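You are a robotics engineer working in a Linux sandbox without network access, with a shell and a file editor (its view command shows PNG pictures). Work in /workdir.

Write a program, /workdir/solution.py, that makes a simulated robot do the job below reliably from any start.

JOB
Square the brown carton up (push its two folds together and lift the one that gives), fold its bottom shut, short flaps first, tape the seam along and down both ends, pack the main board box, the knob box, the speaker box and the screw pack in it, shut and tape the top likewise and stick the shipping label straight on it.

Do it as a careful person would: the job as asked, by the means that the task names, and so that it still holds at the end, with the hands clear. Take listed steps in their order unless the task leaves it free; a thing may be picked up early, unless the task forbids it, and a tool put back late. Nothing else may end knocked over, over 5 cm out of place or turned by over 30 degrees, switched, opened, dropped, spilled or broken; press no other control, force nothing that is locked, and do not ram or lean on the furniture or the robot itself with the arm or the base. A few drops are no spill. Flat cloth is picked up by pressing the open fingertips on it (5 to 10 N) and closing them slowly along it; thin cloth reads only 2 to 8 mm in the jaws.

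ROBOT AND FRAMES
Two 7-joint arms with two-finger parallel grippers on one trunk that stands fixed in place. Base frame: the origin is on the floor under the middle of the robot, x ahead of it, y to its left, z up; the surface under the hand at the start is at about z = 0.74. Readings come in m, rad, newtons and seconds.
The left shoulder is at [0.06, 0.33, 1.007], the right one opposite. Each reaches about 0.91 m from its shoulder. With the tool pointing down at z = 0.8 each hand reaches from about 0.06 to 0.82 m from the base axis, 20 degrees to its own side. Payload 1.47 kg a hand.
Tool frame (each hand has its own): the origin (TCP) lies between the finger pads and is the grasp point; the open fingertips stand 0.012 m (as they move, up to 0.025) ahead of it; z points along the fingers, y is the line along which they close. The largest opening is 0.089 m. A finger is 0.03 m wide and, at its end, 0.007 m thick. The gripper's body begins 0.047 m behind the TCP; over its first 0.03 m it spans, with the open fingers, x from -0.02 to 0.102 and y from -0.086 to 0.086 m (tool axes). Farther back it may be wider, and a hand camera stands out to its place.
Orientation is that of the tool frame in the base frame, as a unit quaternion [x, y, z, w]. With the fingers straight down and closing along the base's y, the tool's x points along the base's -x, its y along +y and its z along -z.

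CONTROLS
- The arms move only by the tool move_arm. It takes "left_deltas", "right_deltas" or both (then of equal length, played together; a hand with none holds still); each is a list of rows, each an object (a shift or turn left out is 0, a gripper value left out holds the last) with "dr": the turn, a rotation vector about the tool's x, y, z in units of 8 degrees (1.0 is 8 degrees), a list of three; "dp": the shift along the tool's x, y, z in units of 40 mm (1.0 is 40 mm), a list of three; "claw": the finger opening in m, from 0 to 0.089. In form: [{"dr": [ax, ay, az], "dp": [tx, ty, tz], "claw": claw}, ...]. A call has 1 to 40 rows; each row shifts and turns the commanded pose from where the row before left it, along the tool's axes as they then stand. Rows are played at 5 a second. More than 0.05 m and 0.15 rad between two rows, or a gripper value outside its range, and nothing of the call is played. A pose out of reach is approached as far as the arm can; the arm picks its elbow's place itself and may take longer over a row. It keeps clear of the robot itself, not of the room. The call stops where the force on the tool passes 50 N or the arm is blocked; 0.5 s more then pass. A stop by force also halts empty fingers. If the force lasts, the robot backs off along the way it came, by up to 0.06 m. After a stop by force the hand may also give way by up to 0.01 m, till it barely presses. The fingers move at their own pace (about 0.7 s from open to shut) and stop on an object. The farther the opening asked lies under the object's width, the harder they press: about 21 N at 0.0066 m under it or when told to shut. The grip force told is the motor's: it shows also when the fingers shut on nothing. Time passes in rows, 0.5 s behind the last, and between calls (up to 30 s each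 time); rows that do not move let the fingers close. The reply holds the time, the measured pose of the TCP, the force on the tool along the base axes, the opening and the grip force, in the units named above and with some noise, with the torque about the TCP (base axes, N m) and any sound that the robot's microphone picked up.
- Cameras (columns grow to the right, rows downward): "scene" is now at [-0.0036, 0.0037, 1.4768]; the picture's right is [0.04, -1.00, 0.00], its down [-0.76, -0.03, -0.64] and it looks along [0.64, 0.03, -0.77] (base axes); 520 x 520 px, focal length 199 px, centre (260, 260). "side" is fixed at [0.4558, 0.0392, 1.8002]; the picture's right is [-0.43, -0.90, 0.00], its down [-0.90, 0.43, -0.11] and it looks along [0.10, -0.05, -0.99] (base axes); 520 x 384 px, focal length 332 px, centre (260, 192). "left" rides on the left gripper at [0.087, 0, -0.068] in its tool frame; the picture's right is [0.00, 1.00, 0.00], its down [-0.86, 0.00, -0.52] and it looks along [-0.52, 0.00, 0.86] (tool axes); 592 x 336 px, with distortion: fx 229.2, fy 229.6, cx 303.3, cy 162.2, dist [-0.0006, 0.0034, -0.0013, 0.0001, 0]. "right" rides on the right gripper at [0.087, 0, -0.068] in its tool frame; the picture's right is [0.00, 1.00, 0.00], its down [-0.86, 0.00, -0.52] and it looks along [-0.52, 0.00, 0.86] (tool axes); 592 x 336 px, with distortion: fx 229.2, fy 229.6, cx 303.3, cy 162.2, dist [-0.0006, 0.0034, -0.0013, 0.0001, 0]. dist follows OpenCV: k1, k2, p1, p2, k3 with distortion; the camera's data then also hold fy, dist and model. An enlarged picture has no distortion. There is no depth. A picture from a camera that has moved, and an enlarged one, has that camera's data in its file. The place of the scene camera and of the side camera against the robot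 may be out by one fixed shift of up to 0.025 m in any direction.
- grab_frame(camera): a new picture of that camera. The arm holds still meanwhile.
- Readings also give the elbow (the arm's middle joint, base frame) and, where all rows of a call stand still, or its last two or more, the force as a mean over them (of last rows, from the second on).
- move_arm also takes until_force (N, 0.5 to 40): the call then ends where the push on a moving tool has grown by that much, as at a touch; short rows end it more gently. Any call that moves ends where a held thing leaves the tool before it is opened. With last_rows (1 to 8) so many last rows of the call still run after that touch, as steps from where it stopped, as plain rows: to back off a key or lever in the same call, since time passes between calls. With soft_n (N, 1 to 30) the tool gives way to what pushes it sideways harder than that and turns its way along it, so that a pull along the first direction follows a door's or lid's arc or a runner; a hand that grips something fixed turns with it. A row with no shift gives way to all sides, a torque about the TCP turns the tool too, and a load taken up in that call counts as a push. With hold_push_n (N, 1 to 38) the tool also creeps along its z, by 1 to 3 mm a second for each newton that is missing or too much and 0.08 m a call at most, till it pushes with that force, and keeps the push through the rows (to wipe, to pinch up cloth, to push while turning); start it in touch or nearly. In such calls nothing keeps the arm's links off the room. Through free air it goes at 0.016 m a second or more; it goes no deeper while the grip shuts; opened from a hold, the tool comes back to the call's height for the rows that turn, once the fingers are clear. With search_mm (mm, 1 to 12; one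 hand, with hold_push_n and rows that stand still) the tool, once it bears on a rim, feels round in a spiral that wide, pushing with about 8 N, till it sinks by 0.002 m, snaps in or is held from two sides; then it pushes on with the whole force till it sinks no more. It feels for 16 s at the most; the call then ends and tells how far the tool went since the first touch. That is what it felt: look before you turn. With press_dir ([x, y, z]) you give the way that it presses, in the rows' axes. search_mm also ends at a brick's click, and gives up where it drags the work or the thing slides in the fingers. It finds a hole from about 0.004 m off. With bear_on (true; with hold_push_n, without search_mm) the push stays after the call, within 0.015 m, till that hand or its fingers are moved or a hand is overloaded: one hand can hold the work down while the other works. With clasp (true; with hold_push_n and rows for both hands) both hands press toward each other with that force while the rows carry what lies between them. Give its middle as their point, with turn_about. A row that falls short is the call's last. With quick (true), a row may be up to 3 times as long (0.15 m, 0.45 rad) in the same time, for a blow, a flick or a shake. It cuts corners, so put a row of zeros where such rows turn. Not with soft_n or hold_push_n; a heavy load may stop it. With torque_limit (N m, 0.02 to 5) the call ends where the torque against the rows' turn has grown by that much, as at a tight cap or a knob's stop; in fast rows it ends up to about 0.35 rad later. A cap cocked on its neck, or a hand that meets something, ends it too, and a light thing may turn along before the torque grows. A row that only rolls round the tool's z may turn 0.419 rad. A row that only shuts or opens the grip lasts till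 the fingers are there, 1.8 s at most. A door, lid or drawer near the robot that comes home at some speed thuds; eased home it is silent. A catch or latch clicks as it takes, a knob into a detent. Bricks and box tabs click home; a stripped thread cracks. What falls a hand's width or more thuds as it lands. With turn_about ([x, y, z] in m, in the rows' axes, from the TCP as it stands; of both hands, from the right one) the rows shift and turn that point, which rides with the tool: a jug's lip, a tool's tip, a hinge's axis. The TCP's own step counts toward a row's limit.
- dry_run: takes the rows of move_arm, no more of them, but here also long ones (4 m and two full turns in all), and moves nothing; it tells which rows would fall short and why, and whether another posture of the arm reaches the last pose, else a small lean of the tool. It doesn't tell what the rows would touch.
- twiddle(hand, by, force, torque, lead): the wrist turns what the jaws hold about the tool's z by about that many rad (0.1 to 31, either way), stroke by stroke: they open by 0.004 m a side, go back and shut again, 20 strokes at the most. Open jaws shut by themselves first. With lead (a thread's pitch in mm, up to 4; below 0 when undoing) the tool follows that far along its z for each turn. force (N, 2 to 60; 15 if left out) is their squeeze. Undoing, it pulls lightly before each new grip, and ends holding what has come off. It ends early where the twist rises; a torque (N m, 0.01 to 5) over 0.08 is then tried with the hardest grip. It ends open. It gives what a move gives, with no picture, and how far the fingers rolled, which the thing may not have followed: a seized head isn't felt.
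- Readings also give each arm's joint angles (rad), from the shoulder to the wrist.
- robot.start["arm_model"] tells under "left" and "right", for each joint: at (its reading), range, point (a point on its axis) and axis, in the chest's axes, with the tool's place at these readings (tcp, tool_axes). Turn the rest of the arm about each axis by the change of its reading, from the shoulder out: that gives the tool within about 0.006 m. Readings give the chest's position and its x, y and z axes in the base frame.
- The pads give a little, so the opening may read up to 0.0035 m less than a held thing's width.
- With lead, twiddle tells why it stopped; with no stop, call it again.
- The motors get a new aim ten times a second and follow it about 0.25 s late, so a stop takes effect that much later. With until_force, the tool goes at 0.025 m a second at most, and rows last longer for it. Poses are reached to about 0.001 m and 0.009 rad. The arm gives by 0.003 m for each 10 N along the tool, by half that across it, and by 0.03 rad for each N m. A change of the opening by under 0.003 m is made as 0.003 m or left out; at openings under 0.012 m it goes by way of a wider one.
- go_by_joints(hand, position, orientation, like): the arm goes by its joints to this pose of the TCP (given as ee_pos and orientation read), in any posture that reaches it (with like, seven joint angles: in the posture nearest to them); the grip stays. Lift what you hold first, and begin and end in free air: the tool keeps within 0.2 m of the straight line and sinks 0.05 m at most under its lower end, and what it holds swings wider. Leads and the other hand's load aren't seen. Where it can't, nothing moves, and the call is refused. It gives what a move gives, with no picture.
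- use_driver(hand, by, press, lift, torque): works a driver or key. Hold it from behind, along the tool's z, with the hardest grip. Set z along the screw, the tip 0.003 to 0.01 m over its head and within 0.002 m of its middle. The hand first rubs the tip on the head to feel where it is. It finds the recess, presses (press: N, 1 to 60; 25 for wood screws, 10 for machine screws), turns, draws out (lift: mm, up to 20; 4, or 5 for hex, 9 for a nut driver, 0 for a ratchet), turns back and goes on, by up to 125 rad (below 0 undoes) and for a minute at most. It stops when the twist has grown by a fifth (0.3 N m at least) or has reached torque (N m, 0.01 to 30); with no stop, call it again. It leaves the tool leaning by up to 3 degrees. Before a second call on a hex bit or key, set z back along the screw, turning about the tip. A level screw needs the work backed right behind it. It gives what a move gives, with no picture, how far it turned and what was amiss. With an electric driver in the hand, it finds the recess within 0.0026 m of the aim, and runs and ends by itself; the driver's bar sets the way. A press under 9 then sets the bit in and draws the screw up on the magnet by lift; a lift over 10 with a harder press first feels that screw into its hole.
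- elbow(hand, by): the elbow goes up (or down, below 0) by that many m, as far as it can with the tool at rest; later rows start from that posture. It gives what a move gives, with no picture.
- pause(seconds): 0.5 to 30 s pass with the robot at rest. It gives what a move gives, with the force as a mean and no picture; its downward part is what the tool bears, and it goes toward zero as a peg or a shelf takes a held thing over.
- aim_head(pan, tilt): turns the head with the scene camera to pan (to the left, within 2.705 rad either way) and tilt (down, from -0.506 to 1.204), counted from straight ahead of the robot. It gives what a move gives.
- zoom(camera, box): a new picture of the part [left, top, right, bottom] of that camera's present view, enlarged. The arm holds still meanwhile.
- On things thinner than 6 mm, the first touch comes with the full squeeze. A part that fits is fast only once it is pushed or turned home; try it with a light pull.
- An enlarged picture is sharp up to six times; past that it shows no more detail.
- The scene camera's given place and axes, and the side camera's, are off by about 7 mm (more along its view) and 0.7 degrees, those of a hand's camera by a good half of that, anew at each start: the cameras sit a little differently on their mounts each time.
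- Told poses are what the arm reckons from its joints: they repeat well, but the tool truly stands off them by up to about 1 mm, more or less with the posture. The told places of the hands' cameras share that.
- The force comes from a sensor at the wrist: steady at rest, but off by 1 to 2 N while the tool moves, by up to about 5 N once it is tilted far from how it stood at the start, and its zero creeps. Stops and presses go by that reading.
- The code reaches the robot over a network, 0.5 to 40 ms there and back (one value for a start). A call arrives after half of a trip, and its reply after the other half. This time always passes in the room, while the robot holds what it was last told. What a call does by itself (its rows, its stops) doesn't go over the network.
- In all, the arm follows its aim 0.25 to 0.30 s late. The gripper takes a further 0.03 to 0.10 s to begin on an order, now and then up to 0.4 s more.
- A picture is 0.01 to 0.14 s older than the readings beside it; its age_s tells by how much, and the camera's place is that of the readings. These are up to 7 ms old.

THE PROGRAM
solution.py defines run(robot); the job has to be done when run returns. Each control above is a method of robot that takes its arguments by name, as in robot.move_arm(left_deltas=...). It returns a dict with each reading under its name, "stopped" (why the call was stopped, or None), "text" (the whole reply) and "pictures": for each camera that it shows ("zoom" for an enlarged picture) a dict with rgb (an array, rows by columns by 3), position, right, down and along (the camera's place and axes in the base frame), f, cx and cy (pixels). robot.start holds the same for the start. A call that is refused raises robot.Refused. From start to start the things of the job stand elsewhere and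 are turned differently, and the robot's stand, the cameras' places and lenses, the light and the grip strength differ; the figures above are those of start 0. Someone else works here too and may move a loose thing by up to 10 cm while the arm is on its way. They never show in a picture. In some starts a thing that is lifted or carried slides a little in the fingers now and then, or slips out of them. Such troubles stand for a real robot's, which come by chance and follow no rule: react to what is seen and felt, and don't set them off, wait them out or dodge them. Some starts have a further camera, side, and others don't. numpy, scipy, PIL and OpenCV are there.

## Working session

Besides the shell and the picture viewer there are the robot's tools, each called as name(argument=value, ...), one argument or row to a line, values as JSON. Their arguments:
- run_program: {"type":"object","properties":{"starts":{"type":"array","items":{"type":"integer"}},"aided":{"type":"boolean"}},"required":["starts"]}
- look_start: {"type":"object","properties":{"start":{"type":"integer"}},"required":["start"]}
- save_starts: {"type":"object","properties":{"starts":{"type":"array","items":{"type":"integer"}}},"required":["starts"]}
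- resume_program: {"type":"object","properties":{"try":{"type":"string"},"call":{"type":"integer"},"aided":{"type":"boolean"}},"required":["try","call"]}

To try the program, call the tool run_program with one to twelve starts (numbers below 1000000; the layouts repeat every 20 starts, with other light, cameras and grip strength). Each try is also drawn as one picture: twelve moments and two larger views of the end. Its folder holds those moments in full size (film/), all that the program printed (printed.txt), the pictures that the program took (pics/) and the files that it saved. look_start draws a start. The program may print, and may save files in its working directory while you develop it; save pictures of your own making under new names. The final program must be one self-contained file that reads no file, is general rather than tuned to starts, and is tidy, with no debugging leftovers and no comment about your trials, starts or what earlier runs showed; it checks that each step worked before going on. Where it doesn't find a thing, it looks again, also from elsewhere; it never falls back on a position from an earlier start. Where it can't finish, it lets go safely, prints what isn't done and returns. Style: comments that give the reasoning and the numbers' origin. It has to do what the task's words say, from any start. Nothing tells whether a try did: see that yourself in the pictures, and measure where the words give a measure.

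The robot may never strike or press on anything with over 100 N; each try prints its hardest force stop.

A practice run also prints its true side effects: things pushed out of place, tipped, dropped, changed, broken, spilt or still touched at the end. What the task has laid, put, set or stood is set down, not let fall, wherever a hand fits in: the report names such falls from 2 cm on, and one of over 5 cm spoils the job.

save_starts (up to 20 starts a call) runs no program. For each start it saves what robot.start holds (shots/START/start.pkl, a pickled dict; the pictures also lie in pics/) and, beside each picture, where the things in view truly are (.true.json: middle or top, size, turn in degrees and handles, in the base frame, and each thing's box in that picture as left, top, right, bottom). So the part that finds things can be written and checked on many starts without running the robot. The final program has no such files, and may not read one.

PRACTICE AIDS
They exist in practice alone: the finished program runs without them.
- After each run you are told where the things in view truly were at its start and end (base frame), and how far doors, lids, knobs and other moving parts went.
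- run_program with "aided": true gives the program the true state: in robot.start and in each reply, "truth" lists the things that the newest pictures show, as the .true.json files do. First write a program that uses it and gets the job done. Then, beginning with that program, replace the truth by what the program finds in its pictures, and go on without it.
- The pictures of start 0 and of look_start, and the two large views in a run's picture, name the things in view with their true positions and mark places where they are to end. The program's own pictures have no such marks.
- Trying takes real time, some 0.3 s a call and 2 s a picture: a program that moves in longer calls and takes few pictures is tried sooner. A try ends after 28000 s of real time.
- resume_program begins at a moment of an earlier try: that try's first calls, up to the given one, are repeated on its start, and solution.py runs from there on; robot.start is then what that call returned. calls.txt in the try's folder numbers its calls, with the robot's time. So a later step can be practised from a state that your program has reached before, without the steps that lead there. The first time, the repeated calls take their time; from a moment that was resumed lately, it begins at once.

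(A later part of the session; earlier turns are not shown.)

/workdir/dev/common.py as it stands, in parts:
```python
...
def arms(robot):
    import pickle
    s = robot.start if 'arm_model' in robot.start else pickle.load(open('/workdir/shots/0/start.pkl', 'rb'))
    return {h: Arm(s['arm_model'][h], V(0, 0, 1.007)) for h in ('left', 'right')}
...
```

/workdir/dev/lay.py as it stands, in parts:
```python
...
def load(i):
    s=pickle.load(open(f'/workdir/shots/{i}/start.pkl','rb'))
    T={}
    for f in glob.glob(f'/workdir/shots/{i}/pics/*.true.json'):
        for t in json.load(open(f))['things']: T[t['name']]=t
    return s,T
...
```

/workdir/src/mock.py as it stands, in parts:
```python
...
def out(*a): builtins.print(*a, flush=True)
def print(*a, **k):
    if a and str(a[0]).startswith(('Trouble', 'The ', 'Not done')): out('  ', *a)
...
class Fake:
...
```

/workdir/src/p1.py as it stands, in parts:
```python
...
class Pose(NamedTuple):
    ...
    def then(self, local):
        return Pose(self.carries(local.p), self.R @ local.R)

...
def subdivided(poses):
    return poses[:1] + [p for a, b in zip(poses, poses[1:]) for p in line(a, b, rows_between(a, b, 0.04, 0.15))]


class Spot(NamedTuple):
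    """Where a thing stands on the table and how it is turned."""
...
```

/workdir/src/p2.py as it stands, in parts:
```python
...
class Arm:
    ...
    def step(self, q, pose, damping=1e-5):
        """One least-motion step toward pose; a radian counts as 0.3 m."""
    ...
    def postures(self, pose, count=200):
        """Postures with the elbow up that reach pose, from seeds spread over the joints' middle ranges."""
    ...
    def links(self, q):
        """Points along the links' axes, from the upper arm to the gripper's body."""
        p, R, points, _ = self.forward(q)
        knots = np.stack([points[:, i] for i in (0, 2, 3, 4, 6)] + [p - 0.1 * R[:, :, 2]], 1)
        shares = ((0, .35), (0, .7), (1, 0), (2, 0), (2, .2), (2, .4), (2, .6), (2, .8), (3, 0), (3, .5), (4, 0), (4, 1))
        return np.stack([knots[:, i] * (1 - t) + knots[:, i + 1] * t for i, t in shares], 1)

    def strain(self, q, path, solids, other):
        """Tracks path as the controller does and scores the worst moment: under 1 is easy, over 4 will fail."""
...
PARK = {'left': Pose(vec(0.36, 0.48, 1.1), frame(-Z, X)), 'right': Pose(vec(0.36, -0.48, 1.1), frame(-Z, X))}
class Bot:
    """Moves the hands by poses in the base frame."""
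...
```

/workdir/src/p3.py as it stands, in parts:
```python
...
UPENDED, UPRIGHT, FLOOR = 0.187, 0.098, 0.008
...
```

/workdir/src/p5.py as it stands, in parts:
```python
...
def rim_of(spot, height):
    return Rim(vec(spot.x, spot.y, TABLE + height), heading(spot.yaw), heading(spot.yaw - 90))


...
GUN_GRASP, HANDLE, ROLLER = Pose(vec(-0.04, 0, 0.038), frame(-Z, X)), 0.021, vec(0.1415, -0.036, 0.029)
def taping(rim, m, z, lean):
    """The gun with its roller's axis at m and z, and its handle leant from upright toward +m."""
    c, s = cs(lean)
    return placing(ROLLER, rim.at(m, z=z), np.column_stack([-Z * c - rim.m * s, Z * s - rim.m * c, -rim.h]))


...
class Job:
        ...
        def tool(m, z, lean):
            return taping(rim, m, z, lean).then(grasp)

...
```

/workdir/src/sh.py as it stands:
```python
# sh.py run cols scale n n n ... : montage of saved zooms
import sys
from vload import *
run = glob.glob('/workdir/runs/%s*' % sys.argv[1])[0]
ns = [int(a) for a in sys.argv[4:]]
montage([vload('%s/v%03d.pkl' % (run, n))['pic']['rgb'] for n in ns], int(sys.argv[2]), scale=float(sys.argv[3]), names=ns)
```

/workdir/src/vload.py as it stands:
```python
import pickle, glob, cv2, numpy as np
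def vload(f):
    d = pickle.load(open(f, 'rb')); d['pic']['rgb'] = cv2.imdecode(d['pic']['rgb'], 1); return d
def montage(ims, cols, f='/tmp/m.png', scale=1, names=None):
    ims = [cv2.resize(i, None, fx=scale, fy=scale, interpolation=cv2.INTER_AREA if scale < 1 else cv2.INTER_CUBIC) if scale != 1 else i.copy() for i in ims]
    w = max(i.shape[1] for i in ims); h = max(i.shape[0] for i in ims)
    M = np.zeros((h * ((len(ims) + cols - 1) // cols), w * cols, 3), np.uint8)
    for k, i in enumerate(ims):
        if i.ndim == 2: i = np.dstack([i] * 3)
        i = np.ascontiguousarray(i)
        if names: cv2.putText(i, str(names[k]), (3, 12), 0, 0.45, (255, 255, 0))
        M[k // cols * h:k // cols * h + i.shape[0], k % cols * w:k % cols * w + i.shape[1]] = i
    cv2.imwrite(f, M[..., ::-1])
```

resume_program(
  try="040_start6",
  call=63,
  aided=true,
)

```text
start 6: the program ran to its end; ended at 130 s after 2 calls; force stops 0; side effects: none; picture: runs/044_start6/film.png
truly, at the start (base frame, m): brown carton middle [0.565, -0.2, 0.742], turned -90.0 degrees; main board box middle [0.556, 0.012, 0.753], turned -115.0 degrees; brown carton inside top [0.523, -0.2, 0.833], turned -90.0 degrees; knob box middle [0.413, -0.016, 0.754], turned 176.0 degrees; speaker box middle [0.653, 0.169, 0.755], turned 11.0 degrees; screw pack middle [0.578, 0.17, 0.756], turned 109.0 degrees; shipping label middle [0.685, 0.04, 0.815], turned -90.0 degrees; brown carton left bottom flap middle [0.475, -0.175, 0.749], turned to 0.0 degrees (shut 90.0, open 0.0); brown carton front bottom flap middle [0.471, -0.2, 0.742], turned to 0.0 degrees (shut 90.0, open 0.0); brown carton back bottom flap middle [0.471, -0.38, 0.752], turned to 0.0 degrees (shut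 90.0, open 0.0); brown carton left wall middle [0.565, -0.175, 0.749], turned to 2.0 degrees (shut 90.0, open 0.0); brown carton back wall middle [0.565, -0.38, 0.752], turned to 178.0 degrees (shut 90.0, open 0.0); brown carton left top flap middle [0.655, -0.175, 0.749], turned to 0.0 degrees (shut 90.0, open 0.0); brown carton front top flap middle [0.659, -0.2, 0.742], turned to 0.0 degrees (shut 90.0, open 0.0)
truly, at the end (base frame, m): brown carton middle [0.565, -0.2, 0.742], turned -90.0 degrees; main board box middle [0.5, 0.199, 0.753], turned 0.0 degrees; brown carton inside top [0.523, -0.2, 0.833], turned -90.0 degrees; knob box middle [0.413, -0.016, 0.754], turned 176.0 degrees; speaker box middle [0.653, 0.169, 0.755], turned 11.0 degrees; screw pack middle [0.578, 0.17, 0.756], turned 109.0 degrees; shipping label middle [0.685, 0.04, 0.815], turned -90.0 degrees; brown carton left bottom flap middle [0.475, -0.175, 0.749], turned to 0.0 degrees (shut 90.0, open 0.0); brown carton front bottom flap middle [0.471, -0.2, 0.742], turned to 0.0 degrees (shut 90.0, open 0.0); brown carton left wall middle [0.565, -0.175, 0.749], turned to 2.0 degrees (shut 90.0, open 0.0); brown carton left top flap middle [0.655, -0.175, 0.749], turned to 0.0 degrees (shut 90.0, open 0.0); label feeder middle [0.711, 0.04, 0.777], turned -90.0 degrees; brown carton front top flap middle [0.659, -0.2, 0.742], turned to 0.0 degrees (shut 90.0, open 0.0); brown carton back bottom flap middle [0.471, -0.38, 0.752], turned to 0.0 degrees (shut 90.0, open 0.0); brown carton back wall middle [0.565, -0.38, 0.752], turned to 178.0 degrees (shut 90.0, open 0.0); blue tape gun middle [0.589, -0.626, 0.769], turned 10.0 degrees
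truly, parts that move: brown carton left bottom flap turns from 90 (shut) to 0 (open) degrees: 0 at the start, 0 to 0 on the way, 0 at the end; brown carton front bottom flap turns from 90 (shut) to 0 (open) degrees: 0 at the start, 0 to 0 on the way, 0 at the end; brown carton back bottom flap turns from 90 (shut) to 0 (open) degrees: 0 at the start, 0 to 0 on the way, 0 at the end; brown carton left wall turns from 90 (shut) to 0 (open) degrees: 2 at the start, 2 to 2 on the way, 2 at the end; brown carton back wall turns from 90 (shut) to 0 (open) degrees: 178 at the start, 178 to 178 on the way, 178 at the end; brown carton left top flap turns from 90 (shut) to 0 (open) degrees: 0 at the start, 0 to 0 on the way, 0 at the end; brown carton front top flap turns from 90 (shut) to 0 (open) degrees: 0 at the start, 0 to 0 on the way, 0 at the end; brown carton back top flap turns from 90 (shut) to 0 (open) degrees: 0 at the start, 0 to 0 on the way, 0 at the end
```

```bash
cd /workdir/src; cut -c1-230 ../runs/044_start6/log.txt | grep -v "^right\|^chest"; python3 sh.py 044 2 1 1 2
```

```text
clock: 129.8
left_ee_pos: [0.4164, -0.013, 0.7642]
left_orientation: [-0.674, 0.738, 0.0, 0.003]
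left_contact_force: [0.1, -0.1, 0.2]
left_torque: [0.0, 0.01, 0.01]
left_gripper_width: 0.058
left_gripper_force: 0.0
left_joint angles: [0.908, 0.417, -0.138, 2.145, 0.089, 0.585, -0.955]
left_elbow: [0.1679, 0.204, 1.2539]
left joints allow a turn about the tool's z of: [2.793, -4.712]
head pan, tilt: [0.0, 0.948]
```

View /tmp/m.png

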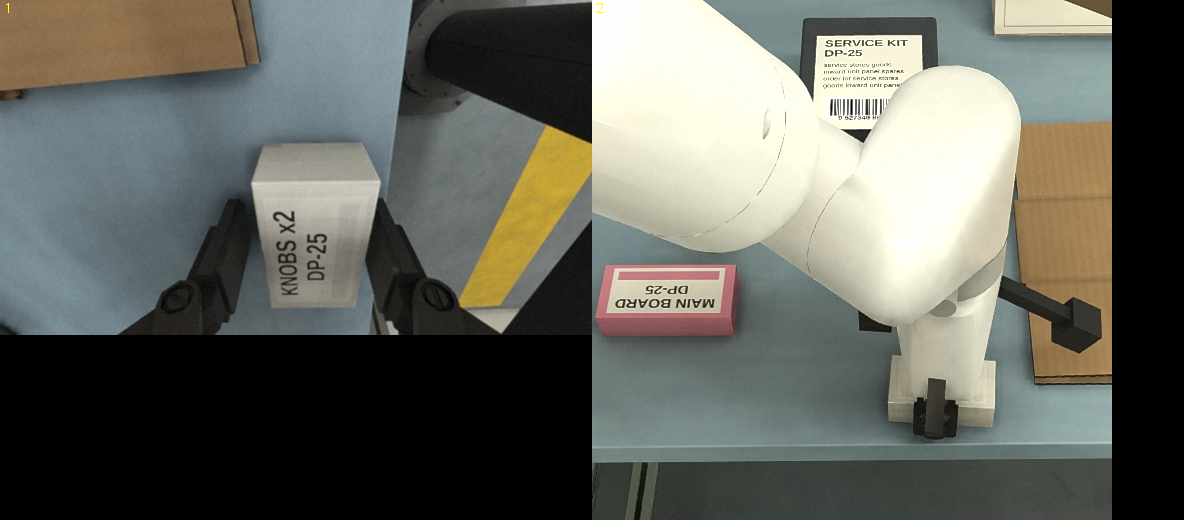

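View /workdir/runs/040_start12/film.png

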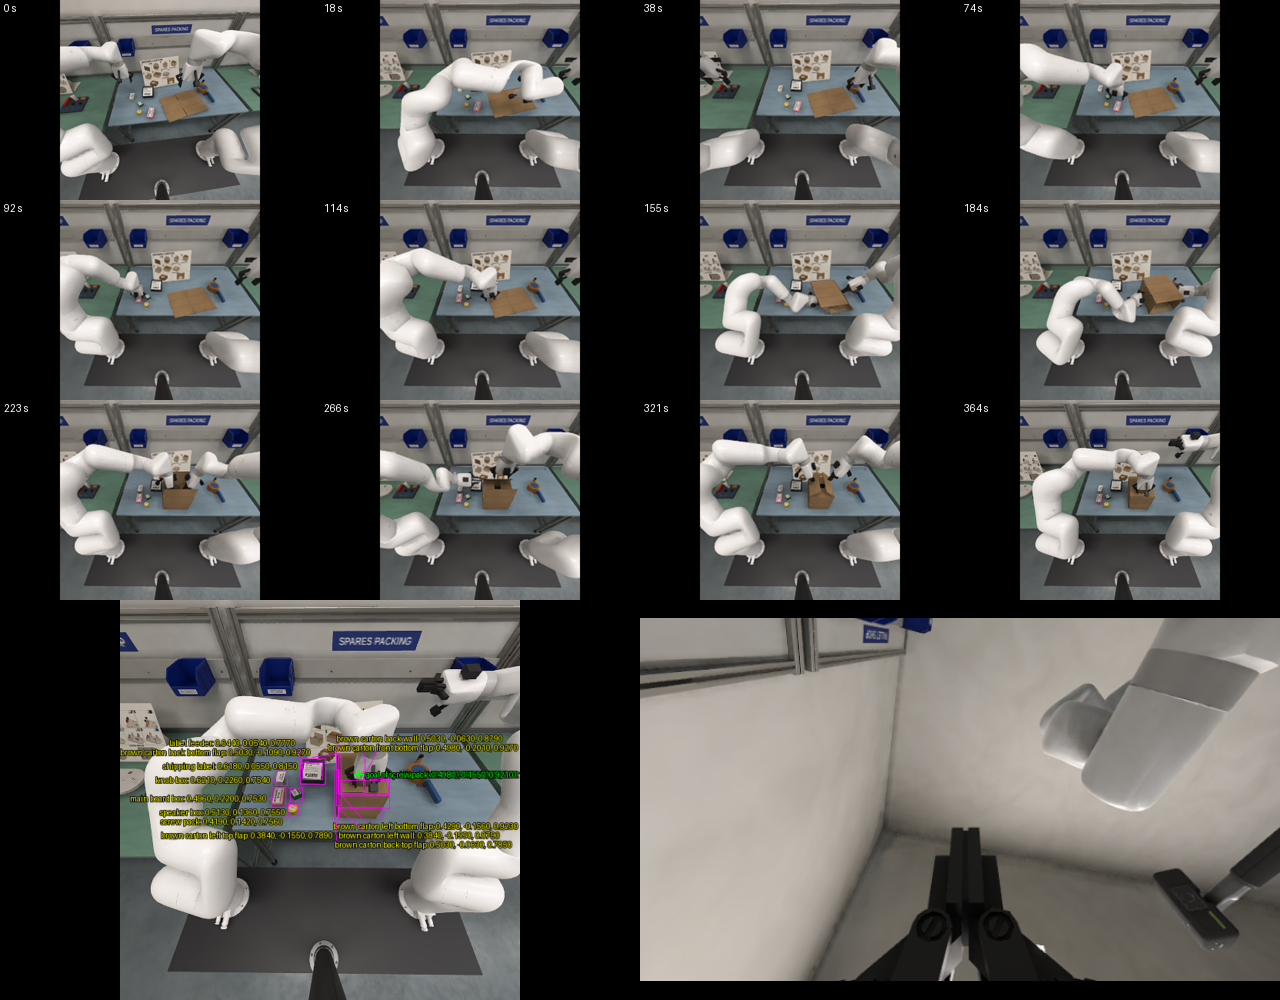

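```bash
cd /workdir/src; tail -14 ../runs/040_start12/calls.txt; grep -h "thud\|left the tool" ../runs/04*/log.txt ../runs/03*/log.txt | cut -c1-200
```

```text
160 339.5 s zoom
161 342.9 s move_arm
162 344.7 s move_arm
163 346.0 s move_arm
164 347.0 s pause
165 347.0 s zoom
166 348.5 s move_arm
167 351.5 s move_arm
168 352.8 s move_arm
169 354.9 s move_arm
170 357.0 s move_arm
171 359.4 s move_arm
172 361.1 s move_arm
173 363.9 s move_arm
   !! call 170 move_arm ['heard: thud', 'stopped in row 4 (right hand): the held thing left the tool; the commanded pose is now the measured one']
   !! call 86 move_arm ['stopped in row 4 (left hand): the held thing left the tool; the commanded pose is now the measured one']
   !! call 176 move_arm ['stopped in row 1 (left hand): the held thing left the tool; the commanded pose is now the measured one']
   !! call 115 move_arm ['stopped in row 4 (left hand): the held thing left the tool; the commanded pose is now the measured one']
   !! call 207 move_arm ['stopped in row 1 (left hand): the held thing left the tool; the commanded pose is now the measured one']
   !! call 460 move_arm ['stopped in row 1 (left hand): the held thing left the tool; the commanded pose is now the measured one']
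   !! call 106 move_arm ['stopped in row 4 (left hand): the held thing left the tool; the commanded pose is now the measured one']
   !! call 213 move_arm ['stopped in row 1 (left hand): the held thing left the tool; the commanded pose is now the measured one']
   !! call 468 move_arm ['stopped in row 1 (left hand): the held thing left the tool; the commanded pose is now the measured one']
   !! call 466 move_arm ['stopped in row 1 (left hand): the held thing left the tool; the commanded pose is now the measured one']
```

```bash
cd /workdir/src; for s in 8 9; do grep "roll\|^heard\|^seam\|^pin\|^pushes\|^left\|^right\|snap" ../runs/040_start$s/log.txt | tr -s ' ' | tr '\n' ';' | sed 's/roll //g; s/np.float64//g' | cut -c1-2600; echo; echo; done; awk '/^#8/{f=1} /^#10/{f=0} f' ../runs/040_start9/log.txt | grep "look" | cut -c1-100; ls ../runs/040_start9/v2[3-9]*.pkl ../runs/040_start9/v[34]*.pkl | sed 's/.*v//; s/.pkl//' | tr '\n' ' '
```

```text
pushes [(4.240542418134737), (3.6860005425935576)];pin [ 1.78 -0.01 3.16];left -0.0007625531511010752;right -0.0007625531511010752 [ 0.33 -2.05 3.64];seam -0.003796551724137953; [-0.137 -0.07 15. ] -0.0; [-0.135 -0.07 15. ] 0.1; [-0.133 -0.07 15. ] 0.0; [-0.131 -0.07 15. ] 2.2; [-0.129 -0.07 15. ] 3.7; [-0.127 -0.07 15. ] 5.2; [-0.1272 -0.06 15. ] 3.9; [-0.1263 -0.045 15. ] 2.7; [-0.1247 -0.03 15. ] 3.1; [-0.1232 -0.015 15. ] 4.1; [-0.1225 0. 15. ] 3.6; [-0.11 0.012 14. ] 4.7; [-0.095 0.011 11. ] 8.4; [-0.07 0.0111 6. ] 8.8; [-0.04 0.0114 0. ] 10.3; [ 0. 0.0113 14. ] 3.2; [ 0.04 0.0093 28. ] 6.2; [ 0.08 0.0079 43. ] 5.9; [ 0.11 0.0065 54. ] 5.5; [ 0.127 -0.006 56. ] 3.7; [ 0.1261 -0.012 56. ] 3.8; [ 0.1253 -0.025 56. ] 4.4; [ 0.1249 -0.04 56. ] 4.5; [ 0.1245 -0.055 56. ] 4.8; [ 0.1244 -0.07 56. ] 5.2; !! call 192 move_arm ['heard: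 snap'];heard ripheard: rip, ripheard: ripheard: ripheard: ripheard: snap;


pushes [(3.8345925468033757), (3.689512162874653)];pin [-0.02 0.08 3.07];left -0.0007625531511010752;right -0.0005625531511010973 [ 0.05 -2.51 4.76];seam -0.004796551724137954; [-0.137 -0.07 15. ] -0.1; [-0.135 -0.07 15. ] -0.1; [-0.133 -0.07 15. ] -0.1; [-0.131 -0.07 15. ] -0.3; [-0.129 -0.07 15. ] -0.3; [-0.127 -0.07 15. ] 0.7; [-0.125 -0.07 15. ] 3.4; [-0.123 -0.07 15. ] 4.6; [-0.1227 -0.06 15. ] 3.3; [-0.1214 -0.045 15. ] 2.7; [-0.1198 -0.03 15. ] 2.9; [-0.1182 -0.015 15. ] 4.2; [-0.1175 0. 15. ] 2.5; [-0.11 0.012 14. ] -0.3; [-0.095 0.0108 11. ] 3.8; [-0.07 0.0096 6. ] 8.8; [-0.04 0.0098 0. ] 9.1; [ 0. 0.0094 14. ] 3.5; [ 0.04 0.0074 28. ] 7.3; [ 0.08 0.0064 43. ] 6.2; [ 0.11 0.005 54. ] 5.9; [ 0.127 -0.006 56. ] 12.1; [ 0.1291 -0.012 56. ] 1.7; [ 0.127 -0.025 56. ] 3.0; [ 0.1256 -0.04 56. ] 4.7; [ 0.1254 -0.055 56. ] 4.7; [ 0.1252 -0.07 56. ] 4.7; !! call 223 move_arm ['heard: snap'];heard eard: rip, ripheard: rip, ripheard: ripheard: ripheard: snap;pushes [(3.6953078356207345), (3.9946088669605686)];pin [-0.02 0.25 3.06];left -0.0006625531511009752;right -0.0012625531511010202 [-0.77 -2.27 4.71];seam -0.004996551724137932; [-0.137 -0.07 15. ] -0.2; [-0.135 -0.07 15. ] -0.3; [-0.133 -0.07 15. ] -0.2; [-0.131 -0.07 15. ] -0.2; [-0.129 -0.07 15. ] -0.2; [-0.127 -0.07 15. ] -0.4; [-0.125 -0.07 15. ] 0.6; [-0.123 -0.07 15. ] 2.6; [-0.121 -0.07 15. ] 4.7; [-0.1208 -0.06 15. ] 3.6; [-0.1197 -0.045 15. ] 3.1; [-0.1182 -0.03 15. ] 3.9; [-0.1173 -0.015 15. ] 4.4; [-0.1168 0. 15. ] 2.9; [-0.11 0.012 14. ] 1.2; [-0.095 0.0108 11. ] 5.5; [-0.07 0.0101 6. ] 9.1; [-0.04 0.0104 0. ] 10.4; [ 0. 0.0103 14. ] 4.0; [ 0.04 0.0083 28. ] 6.7; [ 0.08 0.0071 43. ] 5.9; [ 0.11 0.0057 54. ] 6.5; [ 0.127 -0.006 56.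 ] 14.3; [ 0.1291 -0.012 56. ] 18.6; [ 0.1312 -0.025 56. ] 18.8; [ 0.1333 -0.04 56. ] 0.2; [ 0.1312 -0.055 56. ] 0.1; [ 0.1291 -0.07 56. ] 0.2; !! call 476 move_arm ['heard: snap'];heard ripheard: rip, ripheard: rip, ripheard: rip, ripheard: snap;


  look 169 carton scene [  0.502  -0.152 179.002] 0.96 err 2.1 -0.3 -1.0 ([0.5, -0.244, 0.879], 0.0,
  look 170 gun scene [ 0.586 -0.616 18.21 ] 0.97  
  look 176 carton scene [  0.502  -0.153 178.995] 0.72 err 2.2 0.1 -1.0 ([0.5, -0.245, 0.879], 0.0, 
  look 181 gun right [ 0.588 -0.615 17.912] 0.80 err -1.1 -0.9 -1.1 
  look 233 carton scene [  0.508  -0.152 180.197] 0.87 err 3.0 0.6 -0.8 ([0.507, -0.245, 0.879], 1.0
  look 234 carton scene [  0.508  -0.152 180.197] 0.87 err 2.9 0.6 -0.8 ([0.507, -0.245, 0.879], 1.0
  look 252 carton scene [  0.508  -0.153 179.679] 0.98 err -2.8 0.1 -0.3 ([0.511, -0.245, 0.79], -18
233 234 237 252 253 257 264 266 267 272 279 292 294 295 300 307 320 322 323 324 329 336 345 347 348 349 354 361 370 371 374 380 384 398 401 408 409 412 421 422 424 428 433 486 487 488 491 494 
```

```bash
cd /workdir/src; python3 sh.py 040_start9 3 0.85 233 252 486; cp /tmp/m.png /tmp/m1.png; python3 sh.py 040_start9 2 0.9 292 320 345 370; cp /tmp/m.png /tmp/m2.png
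```

```text
(no output)
```

View /tmp/m1.png

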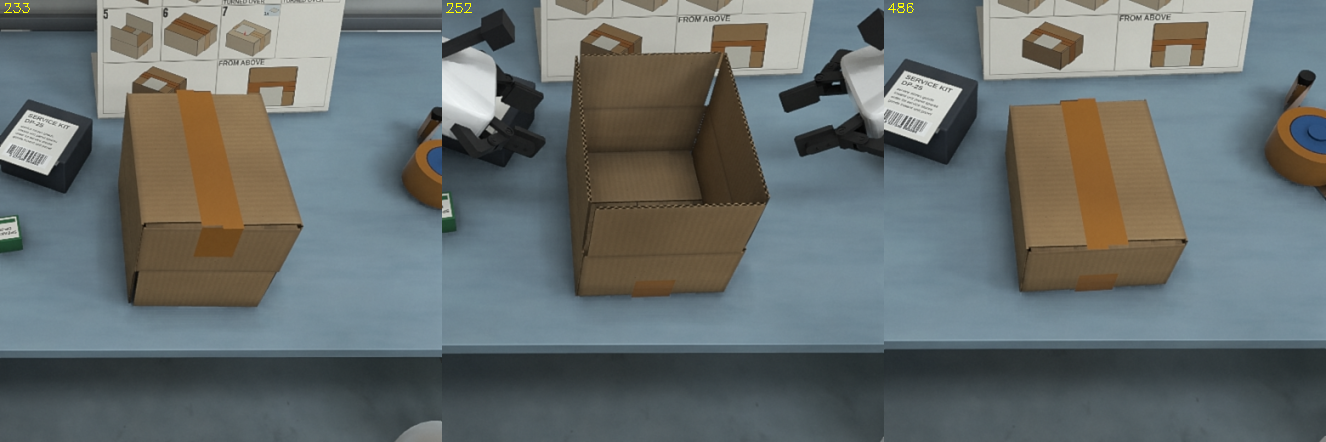

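View /tmp/m2.png

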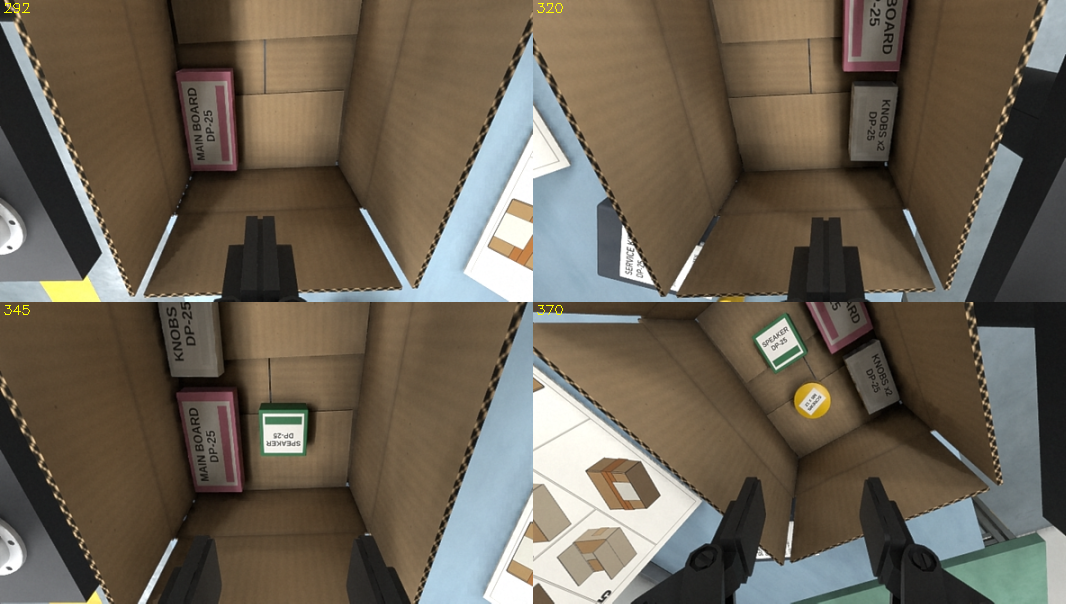

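```bash
cd /workdir/src; for d in ../runs/0[34]*; do l=$(grep "look.*leaflet" $d/log.txt 2>/dev/null | tail -1 | cut -c1-70); [ -n "$l" ] && echo $d $l; done; python3 - <<'E'
import json,glob
for n in range(20):
    for f in glob.glob('/workdir/shots/%d/pics/*.true.json'%n):
        d=json.load(open(f)); d=d if isinstance(d,list) else d.get('things',d)
        L=[t for t in d if 'leaf' in t['name']]
        if L: print(n, L[0].get('centre'), L[0].get('yaw'), L[0].get('size')); break
E
cat > k5.py <<'E'
import sys; sys.argv=['x']
exec(open('mock.py').read())
r=Fake(10); r.n=10; b=Bot(r); r.job=type('J',(),{'bot':b})
other=b.arms['left'].links(b.arms['left'].postures(PARK['left'])[:1])[0]
for H in (UPENDED,UPRIGHT):
  for x,y in ((.5,-.15),(.47,-.15),(.47,-.12),(.45,-.12),(.54,-.15)):
    o=[]
    for lean in (56,60):
        rim=rim_of(Spot(x,y,180),H); tool=lambda m,z,l: taping(rim,m,z,l).then(GUN_GRASP)
        path=[tool(-0.145,0.04,8),tool(-0.13,-0.06,8),tool(-0.117,0.012,8),tool(-0.04,0.012,0),tool(0.125,0.012,lean),tool(0.125,-0.06,lean),tool(.14,-.055,lean-4),tool(.16,-.055,42),tool(.2,-.055,22),tool(0.245,-0.055,8)]
        a=b.arms['right']; q=a.postures(path[0]); st=a.strain(q,subdivided(path),[],other); q=q[st.argmin()][None]; lim=9; j=0
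        for p in subdivided(path):
            for _ in range(3): q,e,_=a.step(q,p)
            m=np.minimum(q-a.low,a.high-q)[0]
            if m.min()<lim: lim=m.min(); j=m.argmin()
        o.append('lean %d strain %.2f lim %.2f j%d'%(lean,st.min(),lim,j+1))
    out(H,x,y,o)
E
OMP_NUM_THREADS=1 python3 k5.py
```

```text
../runs/031_start13 look 6 leaflet scene [ 0.668 -0.242 2.38 ] 0.77
../runs/031_start19 look 6 leaflet scene [ 0.787 -0.188 12.056] 0.84
../runs/031_start9 look 6 leaflet scene [ 0.791 -0.261 2.156] 0.79
../runs/032_start10 look 45 leaflet scene NONE 0.59
../runs/033_start10 look 27 leaflet scene [ 0.751 -0.21 7.912] 1.00
../runs/040_start1 look 27 leaflet scene [ 0.883 -0.188 -2.591] 0.99
../runs/040_start12 look 27 leaflet scene [ 0.761 -0.124 8.584] 0.80
../runs/040_start2 look 27 leaflet scene [ 0.832 -0.144 -11.143] 0.94
../runs/040_start6 look 27 leaflet scene [ 0.832 -0.295 -0.798] 0.95
../runs/040_start8 look 27 leaflet scene [ 0.72 -0.123 -12.391] 1.00
../runs/040_start9 look 27 leaflet scene [ 0.789 -0.242 1.867] 0.96
0.187 0.5 -0.15 ['lean 56 strain 2.57 lim 0.12 j4', 'lean 60 strain 2.88 lim 0.09 j4']
0.187 0.47 -0.15 ['lean 56 strain 3.56 lim 0.03 j4', 'lean 60 strain 3.88 lim -0.00 j4']
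0.187 0.47 -0.12 ['lean 56 strain 4.81 lim -0.05 j4', 'lean 60 strain 5.48 lim -0.09 j4']
0.187 0.45 -0.12 ['lean 56 strain 3.55 lim 0.04 j5', 'lean 60 strain 4.26 lim -0.03 j5']
0.187 0.54 -0.15 ['lean 56 strain 1.30 lim 0.24 j4', 'lean 60 strain 1.60 lim 0.21 j4']
0.098 0.5 -0.15 ['lean 56 strain 2.33 lim 0.14 j4', 'lean 60 strain 2.55 lim 0.12 j4']
0.098 0.47 -0.15 ['lean 56 strain 3.29 lim 0.05 j4', 'lean 60 strain 3.52 lim 0.02 j4']
0.098 0.47 -0.12 ['lean 56 strain 4.24 lim -0.03 j4', 'lean 60 strain 4.70 lim -0.06 j4']
0.098 0.45 -0.12 ['lean 56 strain 5.65 lim -0.10 j4', 'lean 60 strain 6.15 lim -0.13 j4']
0.098 0.54 -0.15 ['lean 56 strain 1.07 lim 0.25 j4', 'lean 60 strain 1.31 lim 0.23 j4']
```

```bash
cd /workdir/src; sed -i 's/for x,y in .*/for x,y in ((.5,-.18),(.48,-.18),(.48,-.2),(.47,-.2),(.47,-.22)):/' k5.py; OMP_NUM_THREADS=1 python3 k5.py; python3 - <<'E'
from vload import *
import glob
d=vload('/workdir/runs/040_start9/v181.pkl'); a=d['pic']['rgb']; d2=vload('/workdir/runs/040_start9/v170.pkl')
montage([a,d2['pic']['rgb']],2,scale=1.0,names=[181,170])
E
```

```text
0.187 0.5 -0.18 ['lean 56 strain 1.86 lim 0.19 j4', 'lean 60 strain 2.13 lim 0.16 j4']
0.187 0.48 -0.18 ['lean 56 strain 2.41 lim 0.13 j4', 'lean 60 strain 2.68 lim 0.11 j4']
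0.187 0.48 -0.2 ['lean 56 strain 1.84 lim 0.19 j4', 'lean 60 strain 2.08 lim 0.16 j4']
0.187 0.47 -0.2 ['lean 56 strain 2.08 lim 0.16 j4', 'lean 60 strain 2.35 lim 0.14 j4']
0.187 0.47 -0.22 ['lean 56 strain 1.46 lim 0.22 j4', 'lean 60 strain 1.69 lim 0.20 j4']
0.098 0.5 -0.18 ['lean 56 strain 1.63 lim 0.21 j4', 'lean 60 strain 1.83 lim 0.19 j4']
0.098 0.48 -0.18 ['lean 56 strain 2.19 lim 0.15 j4', 'lean 60 strain 2.40 lim 0.13 j4']
0.098 0.48 -0.2 ['lean 56 strain 1.60 lim 0.20 j4', 'lean 60 strain 1.78 lim 0.19 j4']
0.098 0.47 -0.2 ['lean 56 strain 1.87 lim 0.18 j4', 'lean 60 strain 2.03 lim 0.16 j4']
0.098 0.47 -0.22 ['lean 56 strain 1.26 lim 0.23 j4', 'lean 60 strain 1.45 lim 0.21 j4']
```

View /tmp/m.png

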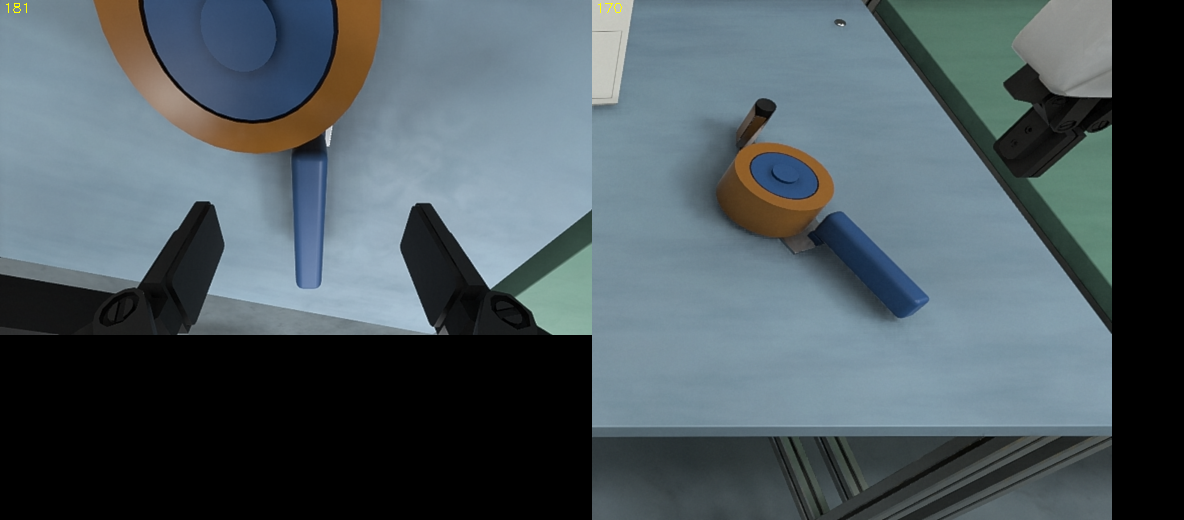

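```bash
cd /workdir; wc -l src/*.py
```

```text
    15 src/c1.py
    18 src/c2.py
    76 src/devlog.py
     6 src/ed.py
    17 src/k5.py
   125 src/mock.py
   155 src/p1.py
   278 src/p2.py
   261 src/p3.py
   137 src/p4.py
   662 src/p5.py
   660 src/p5_v1.py
    17 src/p6.py
     6 src/sh.py
     5 src/t1.py
    49 src/v1.py
    37 src/v2.py
    19 src/v3.py
    47 src/v4.py
    19 src/v5.py
    12 src/v6.py
    16 src/v7.py
    16 src/v8.py
     9 src/v9.py
    13 src/vload.py
    12 src/x1.py
    41 src/x2.py
    11 src/x3.py
  2739 total
```

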